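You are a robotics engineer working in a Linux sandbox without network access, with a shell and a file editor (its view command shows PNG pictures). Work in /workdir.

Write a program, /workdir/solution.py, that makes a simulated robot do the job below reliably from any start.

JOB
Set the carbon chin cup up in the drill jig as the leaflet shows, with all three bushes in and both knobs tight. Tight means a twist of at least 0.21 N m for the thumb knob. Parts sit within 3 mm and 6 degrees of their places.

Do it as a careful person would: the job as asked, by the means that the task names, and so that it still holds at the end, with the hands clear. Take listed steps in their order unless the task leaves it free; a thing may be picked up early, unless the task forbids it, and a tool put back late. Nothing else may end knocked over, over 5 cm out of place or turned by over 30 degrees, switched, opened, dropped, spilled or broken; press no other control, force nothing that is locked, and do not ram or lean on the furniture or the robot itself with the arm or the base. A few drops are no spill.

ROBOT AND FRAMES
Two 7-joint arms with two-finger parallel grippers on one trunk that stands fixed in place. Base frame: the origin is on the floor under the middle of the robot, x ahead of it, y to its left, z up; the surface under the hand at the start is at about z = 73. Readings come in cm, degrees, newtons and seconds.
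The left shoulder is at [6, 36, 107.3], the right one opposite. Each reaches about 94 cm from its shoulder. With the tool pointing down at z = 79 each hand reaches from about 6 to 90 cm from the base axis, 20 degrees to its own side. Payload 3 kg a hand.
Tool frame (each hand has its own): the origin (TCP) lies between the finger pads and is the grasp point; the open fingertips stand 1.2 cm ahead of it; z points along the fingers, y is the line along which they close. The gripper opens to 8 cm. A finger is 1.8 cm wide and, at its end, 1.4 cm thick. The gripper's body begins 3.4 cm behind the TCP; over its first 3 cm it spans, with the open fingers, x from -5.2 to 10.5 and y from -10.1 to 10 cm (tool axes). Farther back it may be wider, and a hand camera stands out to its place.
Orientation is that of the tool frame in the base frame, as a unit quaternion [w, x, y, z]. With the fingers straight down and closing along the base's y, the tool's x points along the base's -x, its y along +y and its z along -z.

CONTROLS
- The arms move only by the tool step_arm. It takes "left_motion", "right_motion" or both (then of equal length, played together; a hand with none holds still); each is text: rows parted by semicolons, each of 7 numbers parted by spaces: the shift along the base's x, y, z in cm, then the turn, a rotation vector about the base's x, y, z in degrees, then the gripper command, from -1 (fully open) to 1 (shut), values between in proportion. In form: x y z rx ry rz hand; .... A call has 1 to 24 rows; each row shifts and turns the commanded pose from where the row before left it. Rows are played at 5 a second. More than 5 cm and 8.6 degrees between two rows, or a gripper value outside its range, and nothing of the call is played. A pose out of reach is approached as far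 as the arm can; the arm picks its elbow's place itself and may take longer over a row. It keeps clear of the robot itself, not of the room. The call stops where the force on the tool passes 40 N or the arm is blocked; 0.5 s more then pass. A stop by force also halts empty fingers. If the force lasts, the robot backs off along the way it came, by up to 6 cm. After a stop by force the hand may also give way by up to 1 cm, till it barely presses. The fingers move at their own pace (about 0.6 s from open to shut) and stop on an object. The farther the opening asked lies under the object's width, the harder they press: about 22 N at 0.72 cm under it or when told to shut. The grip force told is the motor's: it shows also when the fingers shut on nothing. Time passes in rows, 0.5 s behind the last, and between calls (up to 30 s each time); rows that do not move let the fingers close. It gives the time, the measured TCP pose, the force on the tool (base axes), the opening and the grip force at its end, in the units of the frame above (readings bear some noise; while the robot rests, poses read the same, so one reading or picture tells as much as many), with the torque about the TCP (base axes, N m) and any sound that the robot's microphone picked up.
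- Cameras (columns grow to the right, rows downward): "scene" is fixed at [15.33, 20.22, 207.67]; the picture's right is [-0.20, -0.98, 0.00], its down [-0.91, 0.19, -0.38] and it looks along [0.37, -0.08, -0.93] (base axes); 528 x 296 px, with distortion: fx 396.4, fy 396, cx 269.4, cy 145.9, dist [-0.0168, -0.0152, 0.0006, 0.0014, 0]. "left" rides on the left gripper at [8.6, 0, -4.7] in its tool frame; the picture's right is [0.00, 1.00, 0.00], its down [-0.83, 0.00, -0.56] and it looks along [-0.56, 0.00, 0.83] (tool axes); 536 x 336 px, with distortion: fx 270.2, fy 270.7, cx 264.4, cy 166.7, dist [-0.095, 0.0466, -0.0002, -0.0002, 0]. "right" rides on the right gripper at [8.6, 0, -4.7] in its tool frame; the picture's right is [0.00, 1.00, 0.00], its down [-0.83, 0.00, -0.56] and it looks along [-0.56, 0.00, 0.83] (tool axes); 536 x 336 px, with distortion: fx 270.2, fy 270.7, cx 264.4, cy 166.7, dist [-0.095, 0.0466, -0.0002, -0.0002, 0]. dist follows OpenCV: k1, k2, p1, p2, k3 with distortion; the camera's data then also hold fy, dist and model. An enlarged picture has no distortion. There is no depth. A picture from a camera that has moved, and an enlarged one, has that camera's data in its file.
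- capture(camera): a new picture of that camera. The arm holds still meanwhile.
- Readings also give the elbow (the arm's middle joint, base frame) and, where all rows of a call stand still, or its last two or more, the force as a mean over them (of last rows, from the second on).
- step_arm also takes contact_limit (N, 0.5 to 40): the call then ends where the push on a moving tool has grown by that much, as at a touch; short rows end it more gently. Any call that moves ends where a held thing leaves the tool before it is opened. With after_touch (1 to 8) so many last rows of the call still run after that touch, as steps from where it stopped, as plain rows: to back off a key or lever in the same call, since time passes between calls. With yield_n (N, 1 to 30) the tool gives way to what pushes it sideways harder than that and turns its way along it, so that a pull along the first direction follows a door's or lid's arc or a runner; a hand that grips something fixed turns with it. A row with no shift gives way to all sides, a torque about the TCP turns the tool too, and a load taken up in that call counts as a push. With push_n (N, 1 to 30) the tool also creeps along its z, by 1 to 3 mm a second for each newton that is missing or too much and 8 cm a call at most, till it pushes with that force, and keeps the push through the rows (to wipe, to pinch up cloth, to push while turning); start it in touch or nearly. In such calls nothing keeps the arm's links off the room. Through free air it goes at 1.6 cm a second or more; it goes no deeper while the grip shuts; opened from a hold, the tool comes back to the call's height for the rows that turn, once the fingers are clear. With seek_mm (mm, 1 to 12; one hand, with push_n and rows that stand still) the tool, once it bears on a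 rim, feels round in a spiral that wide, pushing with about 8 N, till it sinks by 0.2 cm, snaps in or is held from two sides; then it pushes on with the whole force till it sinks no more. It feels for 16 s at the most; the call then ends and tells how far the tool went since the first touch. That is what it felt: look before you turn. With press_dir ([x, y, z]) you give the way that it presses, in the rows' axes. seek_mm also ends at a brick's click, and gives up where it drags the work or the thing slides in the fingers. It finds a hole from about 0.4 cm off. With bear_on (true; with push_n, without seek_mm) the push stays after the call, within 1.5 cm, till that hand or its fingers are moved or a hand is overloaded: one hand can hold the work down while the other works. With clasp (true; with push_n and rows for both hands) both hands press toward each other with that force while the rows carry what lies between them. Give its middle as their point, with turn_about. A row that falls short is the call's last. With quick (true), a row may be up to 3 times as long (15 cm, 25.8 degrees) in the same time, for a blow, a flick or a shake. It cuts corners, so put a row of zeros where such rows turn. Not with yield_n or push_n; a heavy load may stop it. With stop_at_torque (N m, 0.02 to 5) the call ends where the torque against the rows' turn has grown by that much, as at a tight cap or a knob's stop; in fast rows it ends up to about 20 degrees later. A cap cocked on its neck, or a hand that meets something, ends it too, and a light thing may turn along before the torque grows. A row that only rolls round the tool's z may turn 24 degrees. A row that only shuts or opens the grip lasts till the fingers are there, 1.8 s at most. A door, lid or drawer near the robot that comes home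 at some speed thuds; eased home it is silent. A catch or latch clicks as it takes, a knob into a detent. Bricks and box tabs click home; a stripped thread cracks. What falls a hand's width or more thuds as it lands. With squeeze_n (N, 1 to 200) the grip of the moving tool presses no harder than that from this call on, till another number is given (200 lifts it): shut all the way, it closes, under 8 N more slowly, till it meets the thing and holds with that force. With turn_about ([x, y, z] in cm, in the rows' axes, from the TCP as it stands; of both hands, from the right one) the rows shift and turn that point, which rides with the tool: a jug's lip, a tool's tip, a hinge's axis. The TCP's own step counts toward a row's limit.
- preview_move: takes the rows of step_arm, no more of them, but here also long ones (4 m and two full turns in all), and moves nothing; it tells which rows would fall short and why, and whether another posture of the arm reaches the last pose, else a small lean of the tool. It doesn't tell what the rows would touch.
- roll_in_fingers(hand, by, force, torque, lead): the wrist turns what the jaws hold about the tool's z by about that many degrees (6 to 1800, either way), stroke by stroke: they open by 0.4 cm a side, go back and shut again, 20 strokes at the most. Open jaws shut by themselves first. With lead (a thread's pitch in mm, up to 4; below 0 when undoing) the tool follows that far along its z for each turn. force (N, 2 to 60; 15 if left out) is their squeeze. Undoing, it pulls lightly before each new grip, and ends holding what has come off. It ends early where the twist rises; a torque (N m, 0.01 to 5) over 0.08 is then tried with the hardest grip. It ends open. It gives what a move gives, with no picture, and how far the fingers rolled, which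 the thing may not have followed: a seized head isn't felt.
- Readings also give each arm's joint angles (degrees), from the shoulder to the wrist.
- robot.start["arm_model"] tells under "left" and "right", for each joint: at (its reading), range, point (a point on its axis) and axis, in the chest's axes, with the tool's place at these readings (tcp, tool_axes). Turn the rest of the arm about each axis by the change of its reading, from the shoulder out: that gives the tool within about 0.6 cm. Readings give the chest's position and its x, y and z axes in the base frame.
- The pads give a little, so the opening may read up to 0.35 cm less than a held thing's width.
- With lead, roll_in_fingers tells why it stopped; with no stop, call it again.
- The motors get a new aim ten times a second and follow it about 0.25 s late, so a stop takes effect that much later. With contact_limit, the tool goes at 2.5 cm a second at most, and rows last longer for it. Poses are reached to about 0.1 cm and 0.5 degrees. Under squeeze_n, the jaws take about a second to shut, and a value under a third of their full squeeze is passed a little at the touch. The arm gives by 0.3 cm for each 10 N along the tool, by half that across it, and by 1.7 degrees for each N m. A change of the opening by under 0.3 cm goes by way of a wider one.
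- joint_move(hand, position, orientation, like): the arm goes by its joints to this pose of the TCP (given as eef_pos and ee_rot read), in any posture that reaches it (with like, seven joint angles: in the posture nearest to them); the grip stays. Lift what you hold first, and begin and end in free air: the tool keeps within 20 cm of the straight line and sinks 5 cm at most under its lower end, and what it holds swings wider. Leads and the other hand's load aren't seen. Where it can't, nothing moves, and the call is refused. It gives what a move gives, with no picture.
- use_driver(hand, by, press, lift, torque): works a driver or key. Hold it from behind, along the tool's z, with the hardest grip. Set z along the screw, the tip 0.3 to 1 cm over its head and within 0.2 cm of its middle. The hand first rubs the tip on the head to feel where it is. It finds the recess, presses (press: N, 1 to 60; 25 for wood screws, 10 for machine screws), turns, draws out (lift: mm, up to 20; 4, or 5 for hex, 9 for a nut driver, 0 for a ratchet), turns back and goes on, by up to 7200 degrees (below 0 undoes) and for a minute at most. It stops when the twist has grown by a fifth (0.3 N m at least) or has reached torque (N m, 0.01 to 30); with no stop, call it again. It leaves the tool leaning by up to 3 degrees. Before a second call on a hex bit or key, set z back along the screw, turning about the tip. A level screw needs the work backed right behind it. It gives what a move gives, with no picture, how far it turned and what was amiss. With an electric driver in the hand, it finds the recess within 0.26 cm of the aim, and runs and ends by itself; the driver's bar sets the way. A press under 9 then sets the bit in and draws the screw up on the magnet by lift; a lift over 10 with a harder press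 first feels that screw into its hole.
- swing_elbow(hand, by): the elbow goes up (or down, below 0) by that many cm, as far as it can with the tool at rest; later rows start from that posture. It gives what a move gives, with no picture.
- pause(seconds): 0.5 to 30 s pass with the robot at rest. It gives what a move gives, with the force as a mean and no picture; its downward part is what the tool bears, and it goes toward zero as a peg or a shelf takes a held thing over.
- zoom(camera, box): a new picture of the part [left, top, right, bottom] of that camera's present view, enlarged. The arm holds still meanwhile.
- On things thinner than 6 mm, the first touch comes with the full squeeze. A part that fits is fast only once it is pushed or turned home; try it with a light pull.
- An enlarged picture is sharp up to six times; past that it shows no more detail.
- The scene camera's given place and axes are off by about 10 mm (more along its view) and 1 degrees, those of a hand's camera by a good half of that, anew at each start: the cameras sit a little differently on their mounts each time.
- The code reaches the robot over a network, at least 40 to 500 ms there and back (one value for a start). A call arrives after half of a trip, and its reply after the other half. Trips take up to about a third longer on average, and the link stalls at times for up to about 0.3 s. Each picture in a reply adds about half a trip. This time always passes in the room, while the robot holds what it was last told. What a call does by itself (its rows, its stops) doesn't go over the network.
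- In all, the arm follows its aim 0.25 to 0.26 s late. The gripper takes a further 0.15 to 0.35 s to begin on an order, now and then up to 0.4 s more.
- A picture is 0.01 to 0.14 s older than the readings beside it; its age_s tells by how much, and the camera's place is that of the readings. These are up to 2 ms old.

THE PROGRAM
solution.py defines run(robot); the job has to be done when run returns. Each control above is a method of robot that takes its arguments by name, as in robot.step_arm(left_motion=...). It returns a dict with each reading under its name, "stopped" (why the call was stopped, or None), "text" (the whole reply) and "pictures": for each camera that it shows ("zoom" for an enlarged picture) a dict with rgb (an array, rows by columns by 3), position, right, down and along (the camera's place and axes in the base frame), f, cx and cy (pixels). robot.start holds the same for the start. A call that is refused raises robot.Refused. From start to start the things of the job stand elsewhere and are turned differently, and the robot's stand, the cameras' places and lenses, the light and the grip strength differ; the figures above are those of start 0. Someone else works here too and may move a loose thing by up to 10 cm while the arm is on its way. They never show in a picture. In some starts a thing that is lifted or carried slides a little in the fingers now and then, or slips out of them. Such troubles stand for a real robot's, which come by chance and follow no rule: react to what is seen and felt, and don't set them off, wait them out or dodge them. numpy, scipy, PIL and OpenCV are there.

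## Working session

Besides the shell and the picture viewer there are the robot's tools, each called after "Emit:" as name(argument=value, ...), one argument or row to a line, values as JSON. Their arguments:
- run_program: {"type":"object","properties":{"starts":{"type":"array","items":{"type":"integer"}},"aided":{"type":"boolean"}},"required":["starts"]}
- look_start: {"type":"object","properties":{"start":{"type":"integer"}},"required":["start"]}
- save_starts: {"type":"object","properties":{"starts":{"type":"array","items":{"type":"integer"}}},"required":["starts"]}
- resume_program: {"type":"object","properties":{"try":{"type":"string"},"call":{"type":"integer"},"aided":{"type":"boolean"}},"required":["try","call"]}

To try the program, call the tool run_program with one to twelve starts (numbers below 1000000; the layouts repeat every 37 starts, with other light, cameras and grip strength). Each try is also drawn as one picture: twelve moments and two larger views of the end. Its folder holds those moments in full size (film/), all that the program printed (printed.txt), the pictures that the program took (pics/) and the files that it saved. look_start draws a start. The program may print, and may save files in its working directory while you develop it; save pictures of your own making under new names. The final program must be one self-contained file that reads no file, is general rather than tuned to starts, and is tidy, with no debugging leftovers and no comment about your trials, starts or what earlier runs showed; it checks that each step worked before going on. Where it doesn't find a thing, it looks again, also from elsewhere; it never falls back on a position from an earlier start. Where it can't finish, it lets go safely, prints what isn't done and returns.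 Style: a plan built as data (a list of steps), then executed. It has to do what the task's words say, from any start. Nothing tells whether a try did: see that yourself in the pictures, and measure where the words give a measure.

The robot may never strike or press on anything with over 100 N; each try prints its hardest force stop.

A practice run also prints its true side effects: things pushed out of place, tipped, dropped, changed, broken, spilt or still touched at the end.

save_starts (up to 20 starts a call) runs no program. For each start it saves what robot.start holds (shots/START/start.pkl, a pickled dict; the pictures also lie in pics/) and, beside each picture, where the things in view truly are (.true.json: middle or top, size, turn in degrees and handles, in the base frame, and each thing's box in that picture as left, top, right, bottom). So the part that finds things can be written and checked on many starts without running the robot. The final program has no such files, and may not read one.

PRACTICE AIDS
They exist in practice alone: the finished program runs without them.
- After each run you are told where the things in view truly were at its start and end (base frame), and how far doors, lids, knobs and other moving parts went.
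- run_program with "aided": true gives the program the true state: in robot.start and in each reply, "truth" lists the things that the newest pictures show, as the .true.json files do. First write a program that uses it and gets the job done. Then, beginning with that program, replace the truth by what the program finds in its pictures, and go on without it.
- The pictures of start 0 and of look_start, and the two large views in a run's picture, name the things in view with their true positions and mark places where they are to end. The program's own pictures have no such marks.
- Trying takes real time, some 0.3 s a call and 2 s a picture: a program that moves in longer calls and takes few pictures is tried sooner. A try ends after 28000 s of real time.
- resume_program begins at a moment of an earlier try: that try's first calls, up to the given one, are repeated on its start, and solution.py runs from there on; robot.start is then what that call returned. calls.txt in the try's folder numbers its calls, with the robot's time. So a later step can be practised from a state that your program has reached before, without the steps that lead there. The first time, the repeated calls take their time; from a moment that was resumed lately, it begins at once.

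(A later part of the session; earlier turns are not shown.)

```bash
cd /workdir; cat src/50_arms.py src/60_planning.py
```

```text
# ---------------------------------------------------------------------------
# The arms: reach, clearance and motion
# ---------------------------------------------------------------------------

# How much higher than its ends a way runs, how far it bows toward the robot, and along what share of it a load climbs.
DETOURS = [(0, 0, 0.7), (1, 0, 0.4), (0, 0, 0), (2, 0, 0), (4, 0, 0), (7, 0, 0), (10, 0, 0), (-5, 0, 0), (-10, 0, 0),
           (-15, 0, 0), (0, 10, 0), (4, 10, 0), (10, 10, 0), (15, 0, 0), (15, 15, 0), (22, 15, 0)]

# Points in the forearm, along the wrist's hinge and back toward the elbow.
FOREARM = [(2, 0), (-4, 0), (-9, 0), (-7, 10), (0, 14)]

# The wrist's span from the shoulder, its three angles, and where the forearm's points are.
Posture = namedtuple("Posture", "span twist bend roll forearm")


class Setback(Exception):
    """Something did not work, and the step is to be tried again."""


def relief_cells(points):
    return tuple(np.clip(2 * points[..., k] + start, 0, 399).astype(int) for k, start in enumerate((0, 200)))


class Obstacles:
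    """What the gripper has to keep clear of."""

    def __init__(self, bench, but=None, more=()):
        self.jig = bench.jig
        edge = along_loops([rectangle(*BOARD.size[:2] / 2, 0.1, 0, *BOARD.middle[:2])], 0.4)[0]
        self.cloud = np.vstack([apply(bench.jig, edge)]
                               + [apply(pose, solid.skin) for solid, pose in bench.bodies(but) + list(more)])

    @cached_property
    def heights(self):
        """The heights of the table, the wall and the obstacles over the base frame, in cells of half a cm."""
        heights = np.zeros((400, 400), np.float32)
        edge, wall = relief_cells(apply(self.jig, np.array([WALL_X, TABLE.corners[:, 1].max(), 0])))
        heights[edge:], heights[:, wall:] = self.jig[2, 3] + TABLE_TOP, 200
        np.maximum.at(heights, relief_cells(self.cloud), self.cloud[:, 2])
        return heights

    @cached_property
    def cores(self):
        return ndimage.grey_erosion(ndimage.grey_closing(self.heights, 3), 3)

    @cached_property
    def forearm_floor(self):
        """How low the forearm's middle may come."""
        return cv2.dilate(self.heights, cv2.getStructuringElement(cv2.MORPH_ELLIPSE, (19, 19))) + 6

    def bury(self, tools, points):
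        """At which tool poses some points of the tool frame lie plainly inside something."""
        points = np.swapaxes(tools[:, :3, :3] @ points.T + tools[:, :3, 3:], 1, 2)
        return (points[..., 2] < self.cores[relief_cells(points)]).any(1)

    def room_gap(self, tools, boxes):
        """How far some boxes of the tool frame are from the board, the table and the wall, at each tool pose."""
        corners = np.vstack([box(*sides) for sides in boxes])
        local = invert(self.jig) @ tools
        x, y, z = (local[..., k, :3] @ corners.T + local[..., k, 3:] for k in range(3))
        off_board = (np.abs(x - BOARD.middle[0]) > BOARD.size[0] / 2) | (np.abs(y - BOARD.middle[1]) > BOARD.size[1] / 2)
        return np.minimum(z - TABLE_TOP * off_board, WALL_X - x).min(-1)

    def clearance(self, tool, boxes, limit=3.0):
        """The least gap, up to a limit, round some boxes of the tool frame."""
        local, gap = (tool[:3, :3].T @ (self.cloud - tool[:3, 3]).T).astype(np.float32), limit
        low, high = boxes[:, :, :1].astype(np.float32), boxes[:, :, 1:].astype(np.float32)
        local = local[:, ((local > low.min(0) - limit) & (local < high.max(0) + limit)).all(0)]
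        if local.size:
            beyond = np.maximum(np.maximum(low - local, local - high), 0)
            gap = np.sqrt(np.square(beyond).sum(1).min())
        return min(gap, limit, self.room_gap(tool, boxes))


def gripper_boxes(opening):
    return np.array(finger_boxes(opening) + BODY, float)


def lean_and_yaw(tool):
    """A tool's orientation as a yaw while pointing down, and then a lean."""
    lean = swing(-Z, tool[:3, 2])
    return lean, bearing((turn(-lean) @ tool @ DOWN)[:3, 0])


def tool_at(point, yaw=0.0, lean=np.zeros(3)):
    return shift(point) @ turn(lean) @ turn(yaw * Z) @ DOWN


def aimed(point, distance, yaw, tilt):
    """The tool pose at which its camera looks at a point along a yaw, tilted up from straight down."""
    tool = turn(yaw * Z) @ turn((LENS_TILT - tilt) * Y) @ DOWN
    return placed(tool, apply(LENS, distance * Z), point)


def raised(pose, height):
    return shift(height * Z) @ pose


def backed_off(tool, distance):
    """The tool pose, drawn upward in the plane between the fingers."""
    return shift(distance * unit(Z - tool[:3, 1] * tool[2, 1])) @ tool


class Hand:
    """One arm with its gripper.

    aim is the pose that it was last told, and load the part that it holds, with its pose in the tool frame.
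    """

    def __init__(self, rig, side):
        self.rig, self.side, self.sign = rig, side, 1 if side == "left" else -1
        self.shoulder = np.array([6, 36 * self.sign, 107.3])
        self.aim, self.asked_opening, self.load = self.pose, 8.0, None

    def read(self, name):
        return np.array(self.rig.readings[f"{self.side}_{name}"], float)

    @property
    def pose(self):
        pose = shift(self.read("eef_pos"))
        pose[:3, :3] = Rotation.from_quat(np.roll(self.read("ee_rot"), -1)).as_matrix()
        return pose

    @property
    def opening(self):
        return float(self.read("gripper_width"))

    @property
    def holds(self):
        return self.load is not None and self.opening > 0.5

    @property
    def home(self):
        """Where the hand waits: far to its own side, but clear of the wall."""
        return tool_at([54, min(58 * self.sign, self.rig.bench.jig[1, 3] + WALL_X - 14), 100])

    @property
    def boxes(self):
        """Boxes of the tool frame round the gripper and its load."""
        boxes = gripper_boxes(max(self.opening, self.asked_opening))
        if self.load is None:
            return boxes
        corners = apply(self.load.pose, self.load.kind.shape.corners)
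        return np.vstack([boxes, [np.transpose([corners.min(0), corners.max(0)])]])

    def posture(self, tool):
        """The arm at tool poses, with its elbow up."""
        x, y, z, point = (tool[..., :3, k] for k in range(4))
        flange = point - 20.7 * z - self.shoulder
        forearm, side = unit(unit(flange * (1, 1, 0)) - 0.7 * Z), unit(np.cross(Z, flange))
        for _ in range(3):
            hinge = np.cross(forearm, z)
            hinge *= np.where(angle(hinge, side) < 100, 1, -1)[..., None]
            hinge = unit(hinge + np.maximum(0.45 - length(hinge), 0)[..., None] * side)
            outward = unit(np.cross(z, hinge))
            wrist = flange - 8.8 * outward
            span, side = length(wrist), unit(np.cross(Z, wrist))
            dip = np.arccos(np.clip((span ** 2 + 39.3 ** 2 - 32.7 ** 2) / (2 * 39.3 * span), -1, 1))[..., None] + 0.21
            forearm = np.cos(dip) * unit(wrist) + np.sin(dip) * np.cross(side, unit(wrist))
        roll = self.sign * np.degrees(np.arctan2(-dot(y, outward), -dot(x, outward)))
        bend = np.degrees(np.arctan2(dot(np.cross(forearm, z), hinge), dot(forearm, z)))
        points = np.array([self.shoulder + wrist + aside * hinge - back * forearm for aside, back in FOREARM])
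        return Posture(span, angle(hinge, side), bend, (roll + 225) % 360 - 225, points)

    def strain(self, tool, obstacles):
        """How awkward tool poses are; infinite out of reach, near the other hand's home or with the forearm too low."""
        span, twist, bend, roll, forearm = self.posture(tool)
        across = -self.sign * tool[..., 1, 3] + np.maximum(20.7 * self.sign * tool[..., 1, 2], 0)
        room = (forearm[..., 2] - obstacles.forearm_floor[relief_cells(forearm)]).min(0)
        strain = (np.maximum(span - 64, 0) / 3 + np.maximum(32 - span, 0) / 4 + (twist / 70) ** 2
                  + np.maximum(30 - bend, 0) / 20 + ((roll + 45) / 130) ** 4 + np.maximum(across - 10, 0) / 25
                  + np.maximum(3 - room, 0) / 2)
        return np.where((24 < span) & (span < 71.5) & (bend > -22) & (-190 < roll) & (roll < 100) & (room > 0)
                        & (across < abs(self.rig.other(self).home[1, 3]) - 27), strain, np.inf)

    def line(self, start, goal, step, degrees=8.0, roll=None):
        """Poses from start to goal. The wrist, at some roll, turns the way round that its range allows."""
        (lean, yaw), (end_lean, end_yaw) = lean_and_yaw(start), lean_and_yaw(goal)
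        swept = (end_yaw - yaw + 180) % 360 - 180
        if roll is not None:
            swung = bearing(goal[:3, 3] - self.shoulder) - bearing(start[:3, 3] - self.shoulder)
            swept += 360 * round((self.sign * (self.posture(goal).roll - roll) + swung - swept) / 360)
        way = goal[:3, 3] - start[:3, 3]
        count = int(max(length(way) / step, (abs(swept) + length(end_lean - lean)) / degrees)) + 1
        return [tool_at(start[:3, 3] + way * t, yaw + swept * t, lean + (end_lean - lean) * t)
                for t in np.arange(1, count + 1) / count]

    def rows(self, poses):
        steps = [np.append(end[:3, 3] - start[:3, 3], turn_of(end @ invert(start)))
                 for start, end in zip([self.aim] + poses, poses)]
        rows = [" ".join(f"{value:.4f}" for value in (*step, 1 - self.asked_opening / 4)) for step in steps]
        return {f"{self.side}_motion": ";".join(rows[:24])}

    def reaches(self, *goals):
        """Whether the arm can go through these poses, one after the other."""
        poses, roll = [self.aim], self.read("joint angles")[6]
        for goal in goals:
            poses += self.line(poses[-1], goal, 40, 80, roll)
            roll = self.posture(goal).roll
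        return "fall short" not in self.rig.call("preview_move", **self.rows(poses[1:]))["text"]

    def is_at(self, pose, distance, degrees):
        change = change_of(invert(pose) @ self.pose)
        return length(change[:3]) < distance and length(change[3:]) < degrees

    def play(self, poses, **options):
        """Move through the poses, a row each; returns whether a contact or a block ended that."""
        for first in range(0, max(len(poses) - 1, 1), 23):
            reply, aim = self.rig.call("step_arm", **self.rows(poses[first:]), **options), poses[first:][:24][-1]
            followed = self.is_at(aim, 0.5, 3) and not reply["stopped"] and "push_n" not in options
            self.aim = nudged(aim, 0.25 * change_of(invert(aim) @ self.pose)) if followed else self.pose
            if self.load and not self.holds:
                raise Setback(f"the {self.load.kind.name} left the fingers")
            if reply["stopped"] or not self.is_at(aim, 3, 8):
                return True
        return False

    def set_opening(self, opening):
        self.asked_opening = min(opening, 8.0)
        self.play([self.aim])

    def feel_to(self, goal, force, step=0.2):
        """Go slowly to a pose; returns whether a touch ended that."""
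        return self.play(self.line(self.aim, goal, step, 2), contact_limit=force)

    def rise(self, height, step):
        self.play(self.line(self.aim, raised(self.aim, height), step))

    def ways(self, goal):
        """Ways to a pose in three legs: up, across, and to the pose. Those within reach come first."""
        start, roll, ranked = self.aim, self.read("joint angles")[6], []
        low, top = sorted((start[2, 3], goal[2, 3]))
        reach = self.posture(np.array([start, goal])).span.max(initial=69)
        for lift, back, ramp in DETOURS:
            level = max(top + lift, low, min(top, TABLE_HEIGHT + 15))
            first, last = (raised(pose, level - pose[2, 3]) for pose in (start, goal))
            across = self.line(first, last, (3.0 if self.load else 4.8) / (1 + back / 15), 8.0, roll)
            climb = np.clip(level - start[2, 3], 0, 2 * ramp * len(across)) if self.load else 0
            across = [shift(-back * np.sin(np.pi * t) * X - climb * max(1 - t / (ramp or 1), 0) * Z) @ pose
                      for t, pose in zip(np.arange(1, len(across) + 1) / len(across), across)]
            first = raised(first, -climb)
            beyond = self.posture(np.array([first] + across)).span.max() - reach
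            ranked.append((max(round(beyond), 0), [self.line(start, first, 2.5), across, self.line(last, goal, 2.5)]))
        return [legs for _, legs in sorted(ranked, key=lambda pair: pair[0])]

    def travel(self, goal):
        """Go to a pose, on the first way that is well clear."""
        obstacles, boxes = self.rig.bench and Obstacles(self.rig.bench), self.boxes
        for legs in self.ways(goal):
            if not obstacles or all(obstacles.clearance(pose, boxes, 2) > 1.4 for pose in legs[0][-1:] + legs[1]):
                break
        else:
            raise Setback(f"no clear way for the {self.side} hand")
        if self.play([pose for leg in legs for pose in leg + leg[-1:]]):
            raise Setback(f"the {self.side} arm was stopped on its way")
        if not self.is_at(goal, 0.4, 2):
            self.feel_to(goal, 6, 0.5)
        if not self.is_at(goal, 1, 4):
            raise Setback(f"the {self.side} arm fell short")

    def park(self):
        """Go home, and unwind the shoulder if it has wound up."""
        if self.is_at(self.home, 2, 10):
            return
        self.travel(self.home)
        joints = self.read("joint angles")
        if abs(joints[2]) > 35 or abs(joints[4]) > 60:
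            like = [joints[0] + joints[2], 0, 0, *joints[3:] * (1, 0, 1, 1)]
            with suppress(Setback):
                self.rig.call("joint_move", hand=self.side, position=list(self.read("eef_pos")),
                              orientation=list(self.read("ee_rot")), like=like)
                self.aim = self.pose

    def photo(self, point=None, radius=0.0):
        """A view of all that the camera sees, or enlarged round a ball."""
        frame = [0, 0, *PICTURE]
        if point is not None:
            local = apply(invert(self.pose @ LENS), point)
            half = np.clip(1.7 * FOCAL * (radius + 1.2) / max(local[2], 1), 45, PICTURE[0] / 2) * PICTURE / PICTURE[0]
            centre = np.clip(PICTURE / 2 + FOCAL * local[:2] / max(local[2], 1), half, PICTURE - half)
            frame = [*(centre - half), *(centre + half)]
        reply = self.rig.call("zoom", camera=self.side, box=[round(float(edge), 1) for edge in frame])
        blockers = [(solid, hand.pose) for hand in self.rig.hands for solid in gripper_solids(round(hand.opening, 1))]
        return View(reply["pictures"]["zoom"], self.side, self.rig.mounts, blockers)


class Rig:
    """The robot with its latest readings, its cameras' mounts and the bench as last seen."""

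    def __init__(self, robot):
        self.robot, self.readings, self.bench = robot, dict(robot.start), None
        self.hands = [Hand(self, "left"), Hand(self, "right")]
        self.mounts, self.failed_moves = {}, []

    def call(self, control, **arguments):
        try:
            reply = getattr(self.robot, control)(**arguments)
        except self.robot.Refused as refusal:
            raise Setback(f"{control} was refused: {refusal}") from None
        self.readings.update(reply)
        return reply

    def other(self, hand):
        return self.hands[hand is self.hands[0]]


# ---------------------------------------------------------------------------
# Planning grips, and set-downs where one grip will not do
# ---------------------------------------------------------------------------

PLAY, LEAST_GAP = 1.2, 0.14

# Costs and turns: a long part gripped askew rocks into line between the pads, a round one set down askew rights itself.
ROCKED = [((rock / 7) ** 2, rock * X) for rock in (-11, -6, 6, 11)]
TIPPED = [(0.8, tilt * Y) for tilt in (-8, 8)]


@dataclass
class Move:
    """One carry: the tool poses at the pick and the place, the part's pose there, and the width gripped, give or take."""
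    cost: float
    hand: Hand
    pick: np.ndarray
    place: np.ndarray
    target: np.ndarray
    width: float
    slack: float = 0.5

    def picks_like(self, other):
        change = change_of(invert(self.pick) @ other.pick)
        return self.hand is other.hand and length(change[:3]) < 1 and length(change[3:]) < 8


@cache
def grips(kind):
    """The costs of the ways to hold a part, and the tool poses in its frame. The fingers close along its y."""
    shape, body, found = kind.shape, np.array(BODY), []
    for lean in range(-35, 36, 5) if shape.long else range(-180, 180, 5):
        for aside in (0, -0.45, 0.45) if not shape.long and abs(lean) > 25 else (0,):
            for ahead, cost in ((0.3, 0), (0.55, 0.15), (0.8, 0.5), (1.0, 1.8)):
                hold = shift(kind.grip_height * Z) @ turn(lean * Y) @ DOWN @ shift(aside, 0, -ahead)
                local = apply(invert(hold), shape.skin[::2])
                if (np.abs(local[:, None] - body.mean(2)) - np.ptp(body, axis=2) / 2).max(2).min() > 0.4:
                    found.append((cost + 1.5 * abs(aside), hold))
    return [np.array(column) for column in zip(*found)]


@cache
def lump(kind):
    """A stand-in for a small part that lies any way: an upright round body about its middle."""
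    radius = length(kind.shape.corners - kind.shape.middle).max()
    shape = Shape([lathe((radius, -radius), (radius, radius))], spins=ROUND)
    return replace(kind, shape=shape, width=2 * radius, grip_height=0.0)


@cache
def top_edge(kind):
    """A stand-in for a long part that is gripped by its top edge alone."""
    return replace(kind, grip_height=kind.grip_height + 0.7)


def alike(kind, pose, askew):
    """(cost, pose) for the frames that may stand for a part's pose when it is gripped, also some turns askew."""
    spins, grip = kind.shape.spins, kind.grip_height * Z
    if not kind.shape.long and abs(pose[2, 2]) < 0.94:
        pose, spins = pose @ turn(bearing(-pose[2, :2]) * Z), ROUND
    ends = [pose, pose @ END_OVER_END] if kind is PIN and abs(pose[2, 2]) < 0.5 else [pose]
    frames = [end @ turn(360 * k / spins * Z) for end in ends for k in range(spins)]
    return [(cost, placed(frame @ turn(vector), grip, apply(frame, grip)))
            for cost, vector in [(0, np.zeros(3)), *askew] for frame in frames]


class Site:
    """A part's pose, with the tool poses that hold it there by grip and frame, and their costs for each hand."""

    def __init__(self, rig, kind, pose, obstacles, askew=()):
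        self.pose, self.obstacles, self.width = pose, obstacles, kind.width
        self.boxes, (self.grip_costs, holds) = gripper_boxes(self.width + PLAY), grips(kind)
        frame_costs, self.frames = (np.array(column) for column in zip(*alike(kind, pose, askew)))
        self.tools = self.frames @ holds[:, None]
        lean = angle(self.tools[..., :3, 2], -Z)
        usable = (lean < 72) & (np.abs(self.tools[..., 2, 1]) < 0.36)
        usable[usable] = obstacles.room_gap(self.tools[usable], self.boxes) > LEAST_GAP
        skin = np.vstack([solid.skin[::17] for solid in gripper_solids(self.width + PLAY)])
        usable[usable] = ~obstacles.bury(self.tools[usable], skin)
        self.costs = np.full((len(rig.hands), *lean.shape), np.inf)
        blind = obstacles.bury(self.tools[usable], SIGHT_LINES)
        self.costs[:, usable] = [hand.strain(self.tools[usable], obstacles) + blind for hand in rig.hands]
        self.costs += frame_costs + lean / 50 + (lean / 40) ** 2
        self.checked = set()

    def check(self, grip, frame):
        """Add the cost of tight room round a tool pose and on the way to it; returns whether it was known."""
        if (grip, frame) in self.checked:
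            return True
        gap = 0.8
        for up in (0, 1.5, 3, 6):
            if gap > LEAST_GAP:
                gap = self.obstacles.clearance(backed_off(self.tools[grip, frame], up), self.boxes, gap)
        self.costs[:, grip, frame] += 0.25 / gap - 0.3 if gap > LEAST_GAP else np.inf
        self.checked.add((grip, frame))
        return False


def carries(rig, start, end):
    """Moves from one site to another, the cheapest first and unlike each other."""
    sites = (start, end)
    extra = [np.zeros((len(rig.hands), 1, len(site.frames))) for site in sites]
    totals = start.grip_costs + start.costs.min(2) + end.costs.min(2)
    for _ in range(2500):
        hand, grip = np.unravel_index(np.argmin(totals), totals.shape)
        if totals[hand, grip] == np.inf:
            return
        first, last = (np.argmin(site.costs[hand, grip] + more[hand, 0]) for site, more in zip(sites, extra))
        rows = [grip]
        if start.check(grip, first) and end.check(grip, last):
            yield Move(totals[hand, grip], rig.hands[hand],
                       start.tools[grip, first], end.tools[grip, last], end.frames[last], start.width)
            extra[0][hand, 0, first] += 0.7
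            extra[1][hand, 0, last] += 0.7
            rows = slice(None)
        totals[:, rows] = start.grip_costs[rows] + sum(
            (site.costs[:, rows] + more).min(2) for site, more in zip(sites, extra))


def free_poses(bench, shape, obstacles, stances, most, berth=11):
    """So many poses on each half of the board with room round them; first those in easy reach and a berth off the jig."""
    ranked = []
    for x in range(-33, 34, 3):
        for y in range(-14, 13, 2):
            point = apply(bench.jig, np.array([x, y, 0]))
            cloud = obstacles.cloud[length(obstacles.cloud - point) < shape.radius + 6]
            cost = length(np.abs(point[:2]) + (-6, 36)) / 6 + max(berth - np.hypot(max(abs(x) - POST_X, 0), y), 0) / 2
            for stance in stances if bench.floor(point[None])[0] < point[2] + 0.5 else ():
                pose = resting(shape, bench.jig @ stance, point)
                room = length(np.maximum(np.abs(apply(invert(pose), cloud) - shape.middle) - shape.size / 2, 0))
                if room.min(initial=4) > 1.2:
                    ranked.append((cost - room.min(initial=4), x > 0, pose))
    chosen, counts = [], Counter()
    for _, half, pose in sorted(ranked, key=lambda entry: entry[0]):
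        if counts[half] < most and all(length(pose[:3, 3] - other[:3, 3]) > 5 for other in chosen):
            chosen.append(pose)
            counts[half] += 1
    return chosen


def snatches(rig, part, obstacles):
    """Moves that take a small part out of a tight spot, however the fingers fit round it."""
    bench, shape = rig.bench, part.kind.shape

    def site(pose):
        return Site(rig, lump(part.kind), placed(bench.jig, np.zeros(3), apply(pose, shape.middle)), obstacles)

    start = site(part.pose)
    for pose in free_poses(bench, shape, obstacles, [invert(bench.jig) @ part.pose], 2, berth=18):
        for move in islice(carries(rig, start, site(pose)), 2):
            yield replace(move, target=move.place @ invert(move.pick) @ part.pose, slack=move.width - 0.5)


def pinches(rig, part, obstacles, poses):
    """Moves that take a long part by its top edge to some poses, with the fingertips down on what hems it in."""
    kind, deeper = top_edge(part.kind), shift(0.45 * Z)
    start = Site(rig, kind, part.pose, obstacles, ROCKED)
    for pose in poses:
        for move in islice(carries(rig, start, Site(rig, kind, pose, obstacles)), 2):
            yield replace(move, pick=move.pick @ deeper, place=move.place @ deeper)


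def next_moves(rig, part, target):
    """Moves that bring a part to its target, or else to a place on the board from which it gets there more easily."""
    kind, shape, obstacles = part.kind, part.kind.shape, Obstacles(rig.bench, part)

    def site(pose, askew=()):
        return Site(rig, kind, pose, obstacles, askew)

    def laid(foot, yaw, tilt):
        return resting(shape, turn(yaw * Z) @ turn(tilt * Y), foot.pose[:3, 3])

    def best(origin, goal):
        return list(islice(carries(rig, origin, goal), 1))

    def routes(first, second, blocked=np.inf):
        """A list with the best move between a pair of sites, at the cost with a second carry; or an empty one."""
        moves = [replace(move, cost=move.cost + min([after.cost + 1.5 for after in best(*second)], default=blocked))
                 for move in best(*first)]
        return [move for move in moves if move.cost < np.inf]

    def cheapest_first(moves):
        return sorted(moves, key=lambda move: move.cost)

    start, end = site(part.pose, ROCKED if shape.long else ()), site(target)
    direct = list(islice(carries(rig, start, end), 5))
    yield from [move for move in direct if move.cost < 5]
    stances = [turn(yaw * Z) for yaw in range(0, 180, 30 if shape.long else 180)]
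    feet = [site(pose, () if shape.long else TIPPED) for pose in free_poses(rig.bench, shape, obstacles, stances, 5)]
    yield from cheapest_first([move for move in direct if move.cost >= 5] + [
        move for foot in feet for move in routes((start, foot), (foot, end))])
    if shape.long:
        yield from cheapest_first(pinches(rig, part, obstacles, [foot.pose for foot in feet]))
    else:
        feet = [site(pose, TIPPED) for pose in free_poses(rig.bench, shape, obstacles, stances, 2, berth=18)]
        beds = [(foot, yaw, site(laid(foot, yaw, 90))) for foot in feet for yaw in range(0, 360, 45)]
        for tilt in (90, 105, 120):
            yield from cheapest_first(move for foot, yaw, bed in beds for move in routes(
                (start, site(laid(foot, yaw, tilt))), (bed, foot), blocked=15))
        yield from snatches(rig, part, obstacles)


def viewpoints(rig, hand, shape, pose, distance, tilts, blockers=(), but=None):
    """(cost, yaw, tool pose) from which a hand's camera sees a shape, the cheapest first."""
    middle, points = apply(pose, shape.middle), apply(pose, shape.skin[::len(shape.skin) // 20])
    bodies = rig.bench.bodies_near(middle, distance, but) + list(blockers)
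    obstacles = Obstacles(rig.bench, more=[(solid, rig.other(hand).pose) for solid in ROOM_ROUND_HAND])
    boxes, found = gripper_boxes(8), []
    for tilt in tilts:
        for yaw in range(-180, 180, 15):
            tool = aimed(middle, distance, yaw, tilt)
            cost = hand.strain(tool, obstacles) + abs(tilt - tilts[0]) / 30
            if cost < np.inf and obstacles.clearance(tool, boxes) > 2.5:
                hidden = 1 - np.mean(in_sight(apply(tool, LENS[:3, 3]), points, bodies))
                found.append((cost + 6 * hidden, yaw, tool))
    return sorted(found, key=lambda viewpoint: viewpoint[0])
```

```bash
cd /workdir; cat src/70_skills.py src/80_plan.py
```

```text
# ---------------------------------------------------------------------------
# Looking
# ---------------------------------------------------------------------------

def locate_base(rig):
    for x, y, lean in ((55, 22, 10), (46, 18, 0), (62, 18, 20)):
        for hand in rig.hands:
            hand.travel(tool_at([x, y * hand.sign, 112], lean=lean * Y))
            jig = find_base(hand.photo())
            if jig is not None:
                return jig
    raise Setback("the jig's base is not to be seen")


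def visit(hand, tool, point=None, radius=0.0):
    """A list with the view from a tool pose; empty where the arm does not get there."""
    obstacles = Obstacles(hand.rig.bench)
    if hand.strain(tool, obstacles) == np.inf or obstacles.clearance(tool, gripper_boxes(8)) < 2:
        return []
    with suppress(Setback):
        if hand.reaches(tool):
            hand.travel(tool)
            return [hand.photo(point, radius)]
    return []


def get_bearings(rig):
    """Find the jig's base, measure on it how the cameras sit, and find the leaflet."""
    rig.mounts.update({hand.side: np.eye(4) for hand in rig.hands})
    rig.bench = bench = Bench(locate_base(rig))
    middle, views = apply(bench.jig, BASE.middle), []
    for hand in rig.hands:
        rig.other(hand).park()
        ahead = bearing(middle - hand.shoulder)
        for aside, tilt in ((-50, 34), (-25, 58), (20, 25), (50, 58), (75, 34)):
            views += visit(hand, aimed(middle, 30, ahead - hand.sign * aside, tilt), middle, 9.5)
        post = apply(bench.jig, np.array([hand.sign * (POST_X - 1.5), 0, BASE_TOP + 2]))
        for aside in (70, 10, -50):
            views += visit(hand, aimed(post, 17, ahead - hand.sign * aside, 34), post, 4.5)
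    if min(sum(view.camera == hand.side for view in views) for hand in rig.hands) < 4:
        raise Setback("the hands cannot look at the jig's base from enough sides")
    bench.jig, shares = calibrate(bench.jig, views, rig.mounts)
    if np.median(shares) < 0.6:
        raise Setback("the views of the jig's base do not agree")
    hand = rig.hands[1]
    for distance, tilt, yaw in ((48, 55, 10), (44, 45, 30), (52, 62, 0)):
        views = visit(hand, aimed(apply(bench.jig, np.array([5, -31, 10])), distance, yaw, tilt))
        if views and bench.find_leaflet(views):
            return
    bench.leaflet = [(LEAFLET.solids[0], bench.jig @ shift(x, -20, TABLE_TOP)) for x in (-5, 15)]


def check_jig(rig):
    """Measure the jig's base afresh, for the kit board lies loose on the table."""
    bench = rig.bench
    views = look_at(rig, BASE, bench.jig, 30, nearest_hands(rig, bench.jig[:3, 3]), 11, count=3)
    others = [(solid, part.pose) for part in bench.parts for solid in part.kind.shape.solids]
    poses = [bench.jig @ turn(yaw * Z) for yaw in np.arange(-12, 13, 1.5)]
    _, pose = best_sweeps(BASE, poses, views, lattice(X, Y, 5, 0.3), 0.3, others)[0]
    if views:
        pose, score = fit(BASE, pose, views, 0.4, others, trust=(1, 1, 0.001, 0.001, 0.001, 3))
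        if score > SURE and length(apply(pose, BASE.corners) - apply(bench.jig, BASE.corners)).max() > 0.2:
            bench.follow(pose)


def survey(rig, crosswise=False):
    """Look over the whole table and find the loose parts afresh."""
    bench, views = rig.bench, []
    for hand in sorted(rig.hands, key=lambda hand: abs(hand.pose[1, 3])):
        rig.other(hand).park()
        for along in (2, 15, 28, 41, 54):
            if crosswise:
                tool = tool_at(apply(bench.jig, np.array([hand.sign * (along - 5), 13, 27])))
            else:
                tool = tool_at(apply(bench.jig, np.array([hand.sign * (along - 8.6), 0, 23])), -90 * hand.sign)
            views += visit(hand, tool)
    bench.parts = [part for part in bench.parts if part.seated]
    for kind in KINDS:
        bench.find(kind, views)


def look_at(rig, shape, pose, distance, hands, radius, but=None, count=2):
    """Views of a shape from different sides, by the first of the hands that gets enough of them."""
    middle, views = apply(pose, shape.middle), []
    for hand in hands:
        rig.other(hand).park()
        taken = []
        for _, yaw, tool in viewpoints(rig, hand, shape, pose, distance, (36, 48, 24), but=but):
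            if len(views) < count and all(50 < abs(yaw - other) % 360 < 310 for other in taken):
                view = visit(hand, tool, middle if radius else None, radius)
                views, taken = views + view, taken + [yaw] * len(view)
        if len(views) >= count:
            break
    return views


def nearest_hands(rig, point):
    return sorted(rig.hands, key=lambda hand: length(hand.shoulder - point))


def look_around(rig, point):
    """Look round a place for the parts that have gone missing, from near by and then from farther off."""
    bench = rig.bench
    point = np.append(point[:2], bench.jig[2, 3])
    for distance in (23, 33):
        if any(map(bench.missing, KINDS)):
            views = look_at(rig, CUP.shape, shift(point), distance, nearest_hands(rig, point), 0, count=3)
            for kind in KINDS:
                bench.find(kind, views, SURE)


def inspect(rig, part, hands):
    """Measure a loose part from near by; returns it as it is now."""
    bench, kind = rig.bench, part.kind
    views = look_at(rig, kind.shape, part.pose, 18 + kind.shape.radius, hands, kind.shape.radius, but=part)
    bench.parts.remove(part)
    found = bench.search(kind, bench.seeds_under(part.middle), views, [part.pose])
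    if not found or found[0].score < SURE:
        bench.false_alarms.append(part.middle)
        look_around(rig, part.middle)
        raise Setback(f"the {kind.name} is not where it was seen")
    bench.parts.append(found[0])
    return found[0]


def station_watcher(rig, hand, kind, pose):
    """Bring the other hand's camera to where it sees a part that this hand holds; returns the hands that see it."""
    watcher, middle = rig.other(hand), apply(pose, kind.shape.middle)
    blockers = [(solid, hand.pose) for solid in gripper_solids(round(hand.opening, 1))]
    tools = [tool for _, _, tool in viewpoints(rig, watcher, kind.shape, pose, 35, (66, 54), blockers)
             if (tool[1, 3] - middle[1]) * watcher.sign > 14]
    for tool in tools[:4]:
        if watcher.reaches(tool):
            watcher.travel(tool)
            return [hand, watcher]
    return [hand]


def measure_load(rig, hand, lookers):
    """Measure how the part sits in the fingers; returns it where it is now."""
    kind, shape = hand.load.kind, hand.load.kind.shape
    views = [looker.photo(apply(hand.pose, hand.load.middle), shape.radius) for looker in lookers]
    tool, others = hand.pose, rig.bench.bodies_near(hand.pose[:3, 3], 20)
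    slid = [tool @ turn(tilt * Y) @ hand.load.pose for tilt in range(-30, 31, 3 if shape.long else 6)]
    swept = best_sweeps(shape, slid, views, lattice(tool[:3, 0], tool[:3, 2], 2.2, 0.2), 0.2, others)
    fits = [fit(shape, pose, views, 0.35, others, trust=(0.5, 0.1, 0.5, 0.7, 6, 2 if shape.long else 12))
            for pose in (tool @ hand.load.pose, swept[0][1], swept[1][1])]
    pose, score = max(fits, key=lambda pair: pair[1] + 0.02 * (pair is fits[0])
                      - 0.08 * length(apply(invert(tool) @ pair[0], shape.middle) - hand.load.middle))
    if score > SURE:
        hand.load = Part(kind, invert(tool) @ pose, score)
    return Part(kind, tool @ hand.load.pose, score)


# ---------------------------------------------------------------------------
# Handling
# ---------------------------------------------------------------------------

TOUCH = 5


def pick_up(rig, part, move):
    """Check a part once more from right over it, grip it and lift it."""
    bench, kind, hand = rig.bench, part.kind, move.hand
    hand.travel(backed_off(move.pick, 6))
    view, others = hand.photo(part.middle, kind.shape.radius), bench.bodies_near(part.middle, 20, part)
    if fit(kind.shape, part.pose, [view], 0.3, others, trust=(0.2, 0.2, 0.2, 0.5, 0.5, 1))[1] < LIKELY:
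        raise Setback(f"the {kind.name} has moved")
    hand.set_opening(move.width + PLAY)
    touched = hand.feel_to(backed_off(move.pick, 1), 5, 0.4) or hand.feel_to(move.pick, 4)
    if touched and not hand.is_at(move.pick, 0.45, 3):
        rig.failed_moves.append(move)
        raise Setback(f"the hand met something on its way to the {kind.name}")
    hand.set_opening(0)
    if abs(hand.opening - move.width) > move.slack:
        rig.failed_moves.append(move)
        raise Setback(f"the fingers missed the {kind.name}")
    bench.parts.remove(part)
    short = apply(invert(hand.pose), move.pick[:3, 3]) * (1, 0, 1)
    hand.load = Part(kind, shift(short) @ invert(move.place) @ move.target, part.score)
    lift(rig, hand)


def lift(rig, hand):
    """Lift the load, and draw it in from the table's near edge as far as there is room."""
    jig, obstacles, start = rig.bench.jig, Obstacles(rig.bench), hand.aim
    outside = max(apply(invert(jig), start[:3, 3])[1] - 10, 0)
    for inward in (outside, outside / 2, outside / 4, 0):
        way = hand.line(raised(start, 2.1), shift(3.2 * Z - inward * jig[:3, 1]) @ start, 1.2)
        if all(obstacles.clearance(pose, hand.boxes) > 0.9 for pose in way):
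            break
    hand.play([raised(start, height) for height in (0.7, 1.5, 2.1)] + way)


def placing_pose(hand, move):
    """The tool pose nearest to the planned one that brings the load, as it sits now, to the move's target."""
    shape, pose = hand.load.kind.shape, move.place @ hand.load.pose
    change = turn(swing(pose[:3, 2], move.target[:3, 2]))
    if shape.long:
        along = (change @ pose)[:3, 0]
        change = turn(swing(along, move.target[:3, 0] * np.sign(along @ move.target[:3, 0]))) @ change
    return placed(change @ move.place, hand.load.middle, apply(move.target, shape.middle))


def let_go(hand):
    """Open the fingers a little and draw them away upward."""
    hand.load = None
    hand.set_opening(max(hand.opening + 0.8 * PLAY, hand.asked_opening))
    hand.play([backed_off(hand.aim, up) for up in (0.4, 0.8, 1.3, 1.8, 2.5, 3.5, 5, 6.5)])
    hand.set_opening(8)


def lower_load(rig, move, depth):
    """Lower the load onto its target, through the depth of its fit; it is felt into a mouth that it has missed."""
    hand, tool = move.hand, placing_pose(move.hand, move)
    if Obstacles(rig.bench).clearance(raised(tool, 0.2 + depth / 2), gripper_boxes(hand.opening)) <= 0:
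        raise Setback(f"the {hand.load.kind.name} sits too far askew in the fingers")
    if hand.feel_to(raised(tool, depth + 0.5), TOUCH, 0.4):
        return
    if hand.feel_to(raised(tool, -0.15), TOUCH, 0.15) and depth and hand.pose[2, 3] > tool[2, 3] + max(0.35, depth / 3):
        hand.play([hand.aim] * 2, push_n=8, seek_mm=3, press_dir=[0, 0, -1])


def put_down(rig, move, depth=0.0):
    """Carry the load over its target, lower it, and let go; returns it as it lies."""
    bench, hand, kind = rig.bench, move.hand, move.hand.load.kind
    hand.travel(raised(move.place, depth + 3))
    lookers = station_watcher(rig, hand, kind, hand.pose @ hand.load.pose)
    for _ in range(4):
        measure_load(rig, hand, lookers)
        lower_load(rig, move, depth)
        offset = measure_load(rig, hand, lookers).middle - apply(move.target, kind.shape.middle)
        if length(offset[:2]) < (0.35 if depth else 1) and offset[2] < max(0.35, depth / 3):
            break
        hand.rise(depth + 2, 0.5)
    else:
        raise Setback(f"the {kind.name} does not go in")
    if depth and length(offset[:2]) > 0.12:
        hand.feel_to(shift(-offset * (1, 1, 0)) @ hand.aim, TOUCH)
    pose = hand.pose @ hand.load.pose
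    let_go(hand)
    views = [looker.photo(apply(pose, kind.shape.middle), kind.shape.radius) for looker in lookers]
    part = max((bench.judge(kind, start, views) for start in (pose, move.target)), key=lambda part: part.score)
    bench.parts.append(part)
    return part


def recover(rig):
    """After a setback: set down what a hand still holds, free the hands, and look for what has shifted or got lost."""
    places = []
    for hand in rig.hands:
        with suppress(Setback):
            if hand.holds:
                set_aside(rig, hand)
        with suppress(Setback):
            if hand.holds:
                hand.feel_to(raised(hand.aim, TABLE_HEIGHT - hand.aim[2, 3]), TOUCH, 0.4)
        if hand.load:
            places.append(hand.pose[:3, 3])
        if hand.asked_opening < 8:
            let_go(hand)
    if rig.bench:
        check_jig(rig)
    for place in places:
        look_around(rig, place)


def set_aside(rig, hand):
    """Set the load down on a free place of the board, turned as it hangs."""
    kind, obstacles = hand.load.kind, Obstacles(rig.bench)
    rig.other(hand).park()
    pose = hand.pose @ hand.load.pose
    axis = Z if pose[2, 2] > 0.7 or kind.shape.long else unit(pose[:3, 2] * (1, 1, 0))
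    stance = invert(rig.bench.jig) @ turn(swing(pose[:3, 2], axis)) @ pose
    for target in free_poses(rig.bench, kind.shape, obstacles, [turn(yaw * Z) @ stance for yaw in (0, 45, -45, 90)], 8):
        tool = target @ invert(hand.load.pose)
        if (hand.strain(tool, obstacles) < np.inf
                and obstacles.clearance(tool, gripper_boxes(hand.opening + PLAY)) > 0.1):
            put_down(rig, Move(0, hand, hand.pose, tool, target, hand.opening))
            return


def loose_part(rig, kind, target):
    """The loose part of a kind that is to go to a target; it is looked for if none is known."""
    for crosswise in (False, True):
        if not rig.bench.loose(kind):
            survey(rig, crosswise)
    if not rig.bench.loose(kind):
        raise Setback(f"no loose {kind.name} is to be seen")
    return min(rig.bench.loose(kind), key=lambda part: part.miss(target)[0] + 100 * (
        part.score < SURE and part.miss(target)[0] > kind.shape.radius + 1))


def sits(part, target):
    """Note and return whether a part sits at its target, or farther down its thread."""
    distance, degrees = part.miss(raised(target, np.clip(part.pose[2, 3] - target[2, 3], -part.kind.thread, 0)))
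    part.seated = part.score > SURE and distance < 0.28 and degrees < 5
    return part.seated


def choose_move(rig, part, target):
    """The best move that the arm can make and that is not like one that failed; with none left, those come up again."""
    for move in next_moves(rig, part, target):
        if not any(map(move.picks_like, rig.failed_moves)):
            rig.other(move.hand).park()
            if move.hand.reaches(backed_off(move.pick, 6), move.pick, raised(move.pick, 10),
                                 raised(move.place, 8), move.place):
                return move
    rig.failed_moves.clear()
    raise Setback(f"there is no way to grip the {part.kind.name}")


def seat(rig, kind, target):
    """Bring a part into its place in the jig, by way of the board if it has to be turned over or handed on."""
    for _ in range(5):
        part = loose_part(rig, kind, target)
        first = next(next_moves(rig, part, target), None)
        hands = [first.hand, rig.other(first.hand)] if first else nearest_hands(rig, part.middle)
        part = inspect(rig, part, hands)
        if sits(part, target):
            return
        move = choose_move(rig, part, target)
        pick_up(rig, part, move)
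        if not np.allclose(move.target[:3, 3], target[:3, 3]):
            put_down(rig, move)
        elif sits(put_down(rig, move, kind.depth), target):
            return
        else:
            break
    raise Setback(f"the {kind.name} does not sit in its place")


def confirm(rig, kind, target):
    """Measure a seated part afresh, from near by; returns it."""
    part = inspect(rig, rig.bench.occupant(kind, target), nearest_hands(rig, target[:3, 3]))
    if not sits(part, target):
        raise Setback(f"the {kind.name} does not sit in its place any more")
    return part


def review(rig):
    """Look over the jig from three sides, and check that the parts on its top still sit."""
    bench = rig.bench
    template, = bench.seats(TEMPLATE)
    views = look_at(rig, TEMPLATE.shape, template, 26, nearest_hands(rig, template[:3, 3]), 9, count=3,
                    but=bench.occupant(TEMPLATE, template))
    for kind in (TEMPLATE, RED_BUSH, YELLOW_BUSH, KNOB):
        for target in bench.seats(kind):
            part = bench.occupant(kind, target)
            if not sits(bench.judge(kind, part.pose, views, part), target):
                confirm(rig, kind, target)


# ---------------------------------------------------------------------------
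# The knobs. The pitch is in mm, twists are in N m.
# ---------------------------------------------------------------------------

PITCH, TIGHT, FIRM = 1.25, 0.25, 0.33


def straddle(rig, knob):
    """Bring open fingers down round a knob on its stud, with room to turn the wrist; returns the hand."""
    grip, obstacles = apply(knob.pose, (KNOB.grip_height + 0.55) * Z), Obstacles(rig.bench)
    tools = [tool_at(grip, bearing(knob.pose[:3, 0]) + 36 * k) for k in range(10)]
    hand, tool = min(((hand, tool) for hand in rig.hands for tool in tools),
                     key=lambda pair: pair[0].strain(pair[1], obstacles) + abs(pair[0].posture(pair[1]).roll + 45) / 90)
    rig.other(hand).park()
    hand.travel(raised(tool, 4))
    hand.set_opening(KNOB.width + PLAY)
    if hand.feel_to(tool, TOUCH, 0.3):
        raise Setback("the fingers met something on their way to the knob")
    return hand


def run_down(rig, kind, target):
    """Spin a knob down its stud until it bears on the template."""
    knob, home = rig.bench.occupant(kind, target), target[2, 3] - kind.thread
    hand, degrees = straddle(rig, knob), 3600 * (knob.pose[2, 3] - home) / PITCH + 800
    while degrees > 30:
        reply = rig.call("roll_in_fingers", hand=hand.side, by=min(degrees, 1800), lead=PITCH, torque=TIGHT)
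        hand.aim = hand.pose
        degrees = 0 if reply["stopped"] else degrees - max(reply["fingers rolled"], 100)
    let_go(hand)
    if confirm(rig, kind, target).pose[2, 3] > home + 0.2:
        raise Setback("the knob is not down on the template")


def tighten(rig, kind, target):
    """Turn a knob on with the full grip, a little at a time, until the wrist feels a firm twist."""
    hand, twists = straddle(rig, rig.bench.occupant(kind, target)), []
    slack, most = hand.read("moment")[2], 0.0
    hand.set_opening(0)
    if abs(hand.opening - kind.width) > 0.5:
        raise Setback("the fingers missed the knob")
    while most < FIRM and len(twists) < 50:
        hand.play([hand.aim @ turn(Z)])
        twists.append(hand.read("moment")[2] - slack)
        most = max(most, sum(twists[-6:]) / 6)
    let_go(hand)
    if most < TIGHT:
        raise Setback(f"the knob took a twist of only {most:.2f} N m")
    print(f"the knob took a twist of {most:.2f} N m")


# ---------------------------------------------------------------------------
# The job
# ---------------------------------------------------------------------------

TRIES = 15


@dataclass(frozen=True)
class Step:
    """An action; most work on a part of some kind, at the first or the second of that kind's seats."""
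    name: str
    action: object
    kind: Kind = None
    seat: int = 0

    def subject(self, rig):
        return (self.kind, rig.bench.seats(self.kind)[self.seat]) if self.kind else ()

    def is_undone(self, rig):
        return self.kind is not None and not rig.bench.occupant(*self.subject(rig))


PLAN = [
    Step("jig found", get_bearings),
    Step("left dowel pin into the base", seat, PIN),
    Step("right dowel pin into the base", seat, PIN, 1),
    Step("form over the pins", seat, FORM),
    Step("chin cup on the form", seat, CUP),
    Step("template on the posts", seat, TEMPLATE),
    Step("left red bush into the template", seat, RED_BUSH),
    Step("yellow bush into the template", seat, YELLOW_BUSH),
    Step("right red bush into the template", seat, RED_BUSH, 1),
    Step("left knob on its stud", seat, KNOB),
    Step("left knob run down", run_down, KNOB),
    Step("left knob tight", tighten, KNOB),
    Step("right knob on its stud", seat, KNOB, 1),
    Step("right knob run down", run_down, KNOB, 1),
    Step("right knob tight", tighten, KNOB, 1),
    Step("whole jig checked", review),
]


def carry_out(rig, plan):
    """Take the steps in order; after a setback, again from the first that is undone. Returns those left."""
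    left, setbacks = list(plan), Counter()
    while left and setbacks[left[0]] < TRIES:
        step = left[0]
        try:
            step.action(rig, *step.subject(rig))
            print(f"done: {left.pop(0).name}")
        except Setback as setback:
            print(f"{step.name}: {setback}")
            setbacks[step] += 1
            with suppress(Setback):
                recover(rig)
            left = [other for other in plan if other in left or other.is_undone(rig)]
    return left


def run(robot):
    rig = Rig(robot)
    left = carry_out(rig, PLAN)
    for hand in rig.hands if rig.bench else ():
        with suppress(Setback):
            hand.park()
    if left:
        print("not done: " + "; ".join(step.name for step in left))
```

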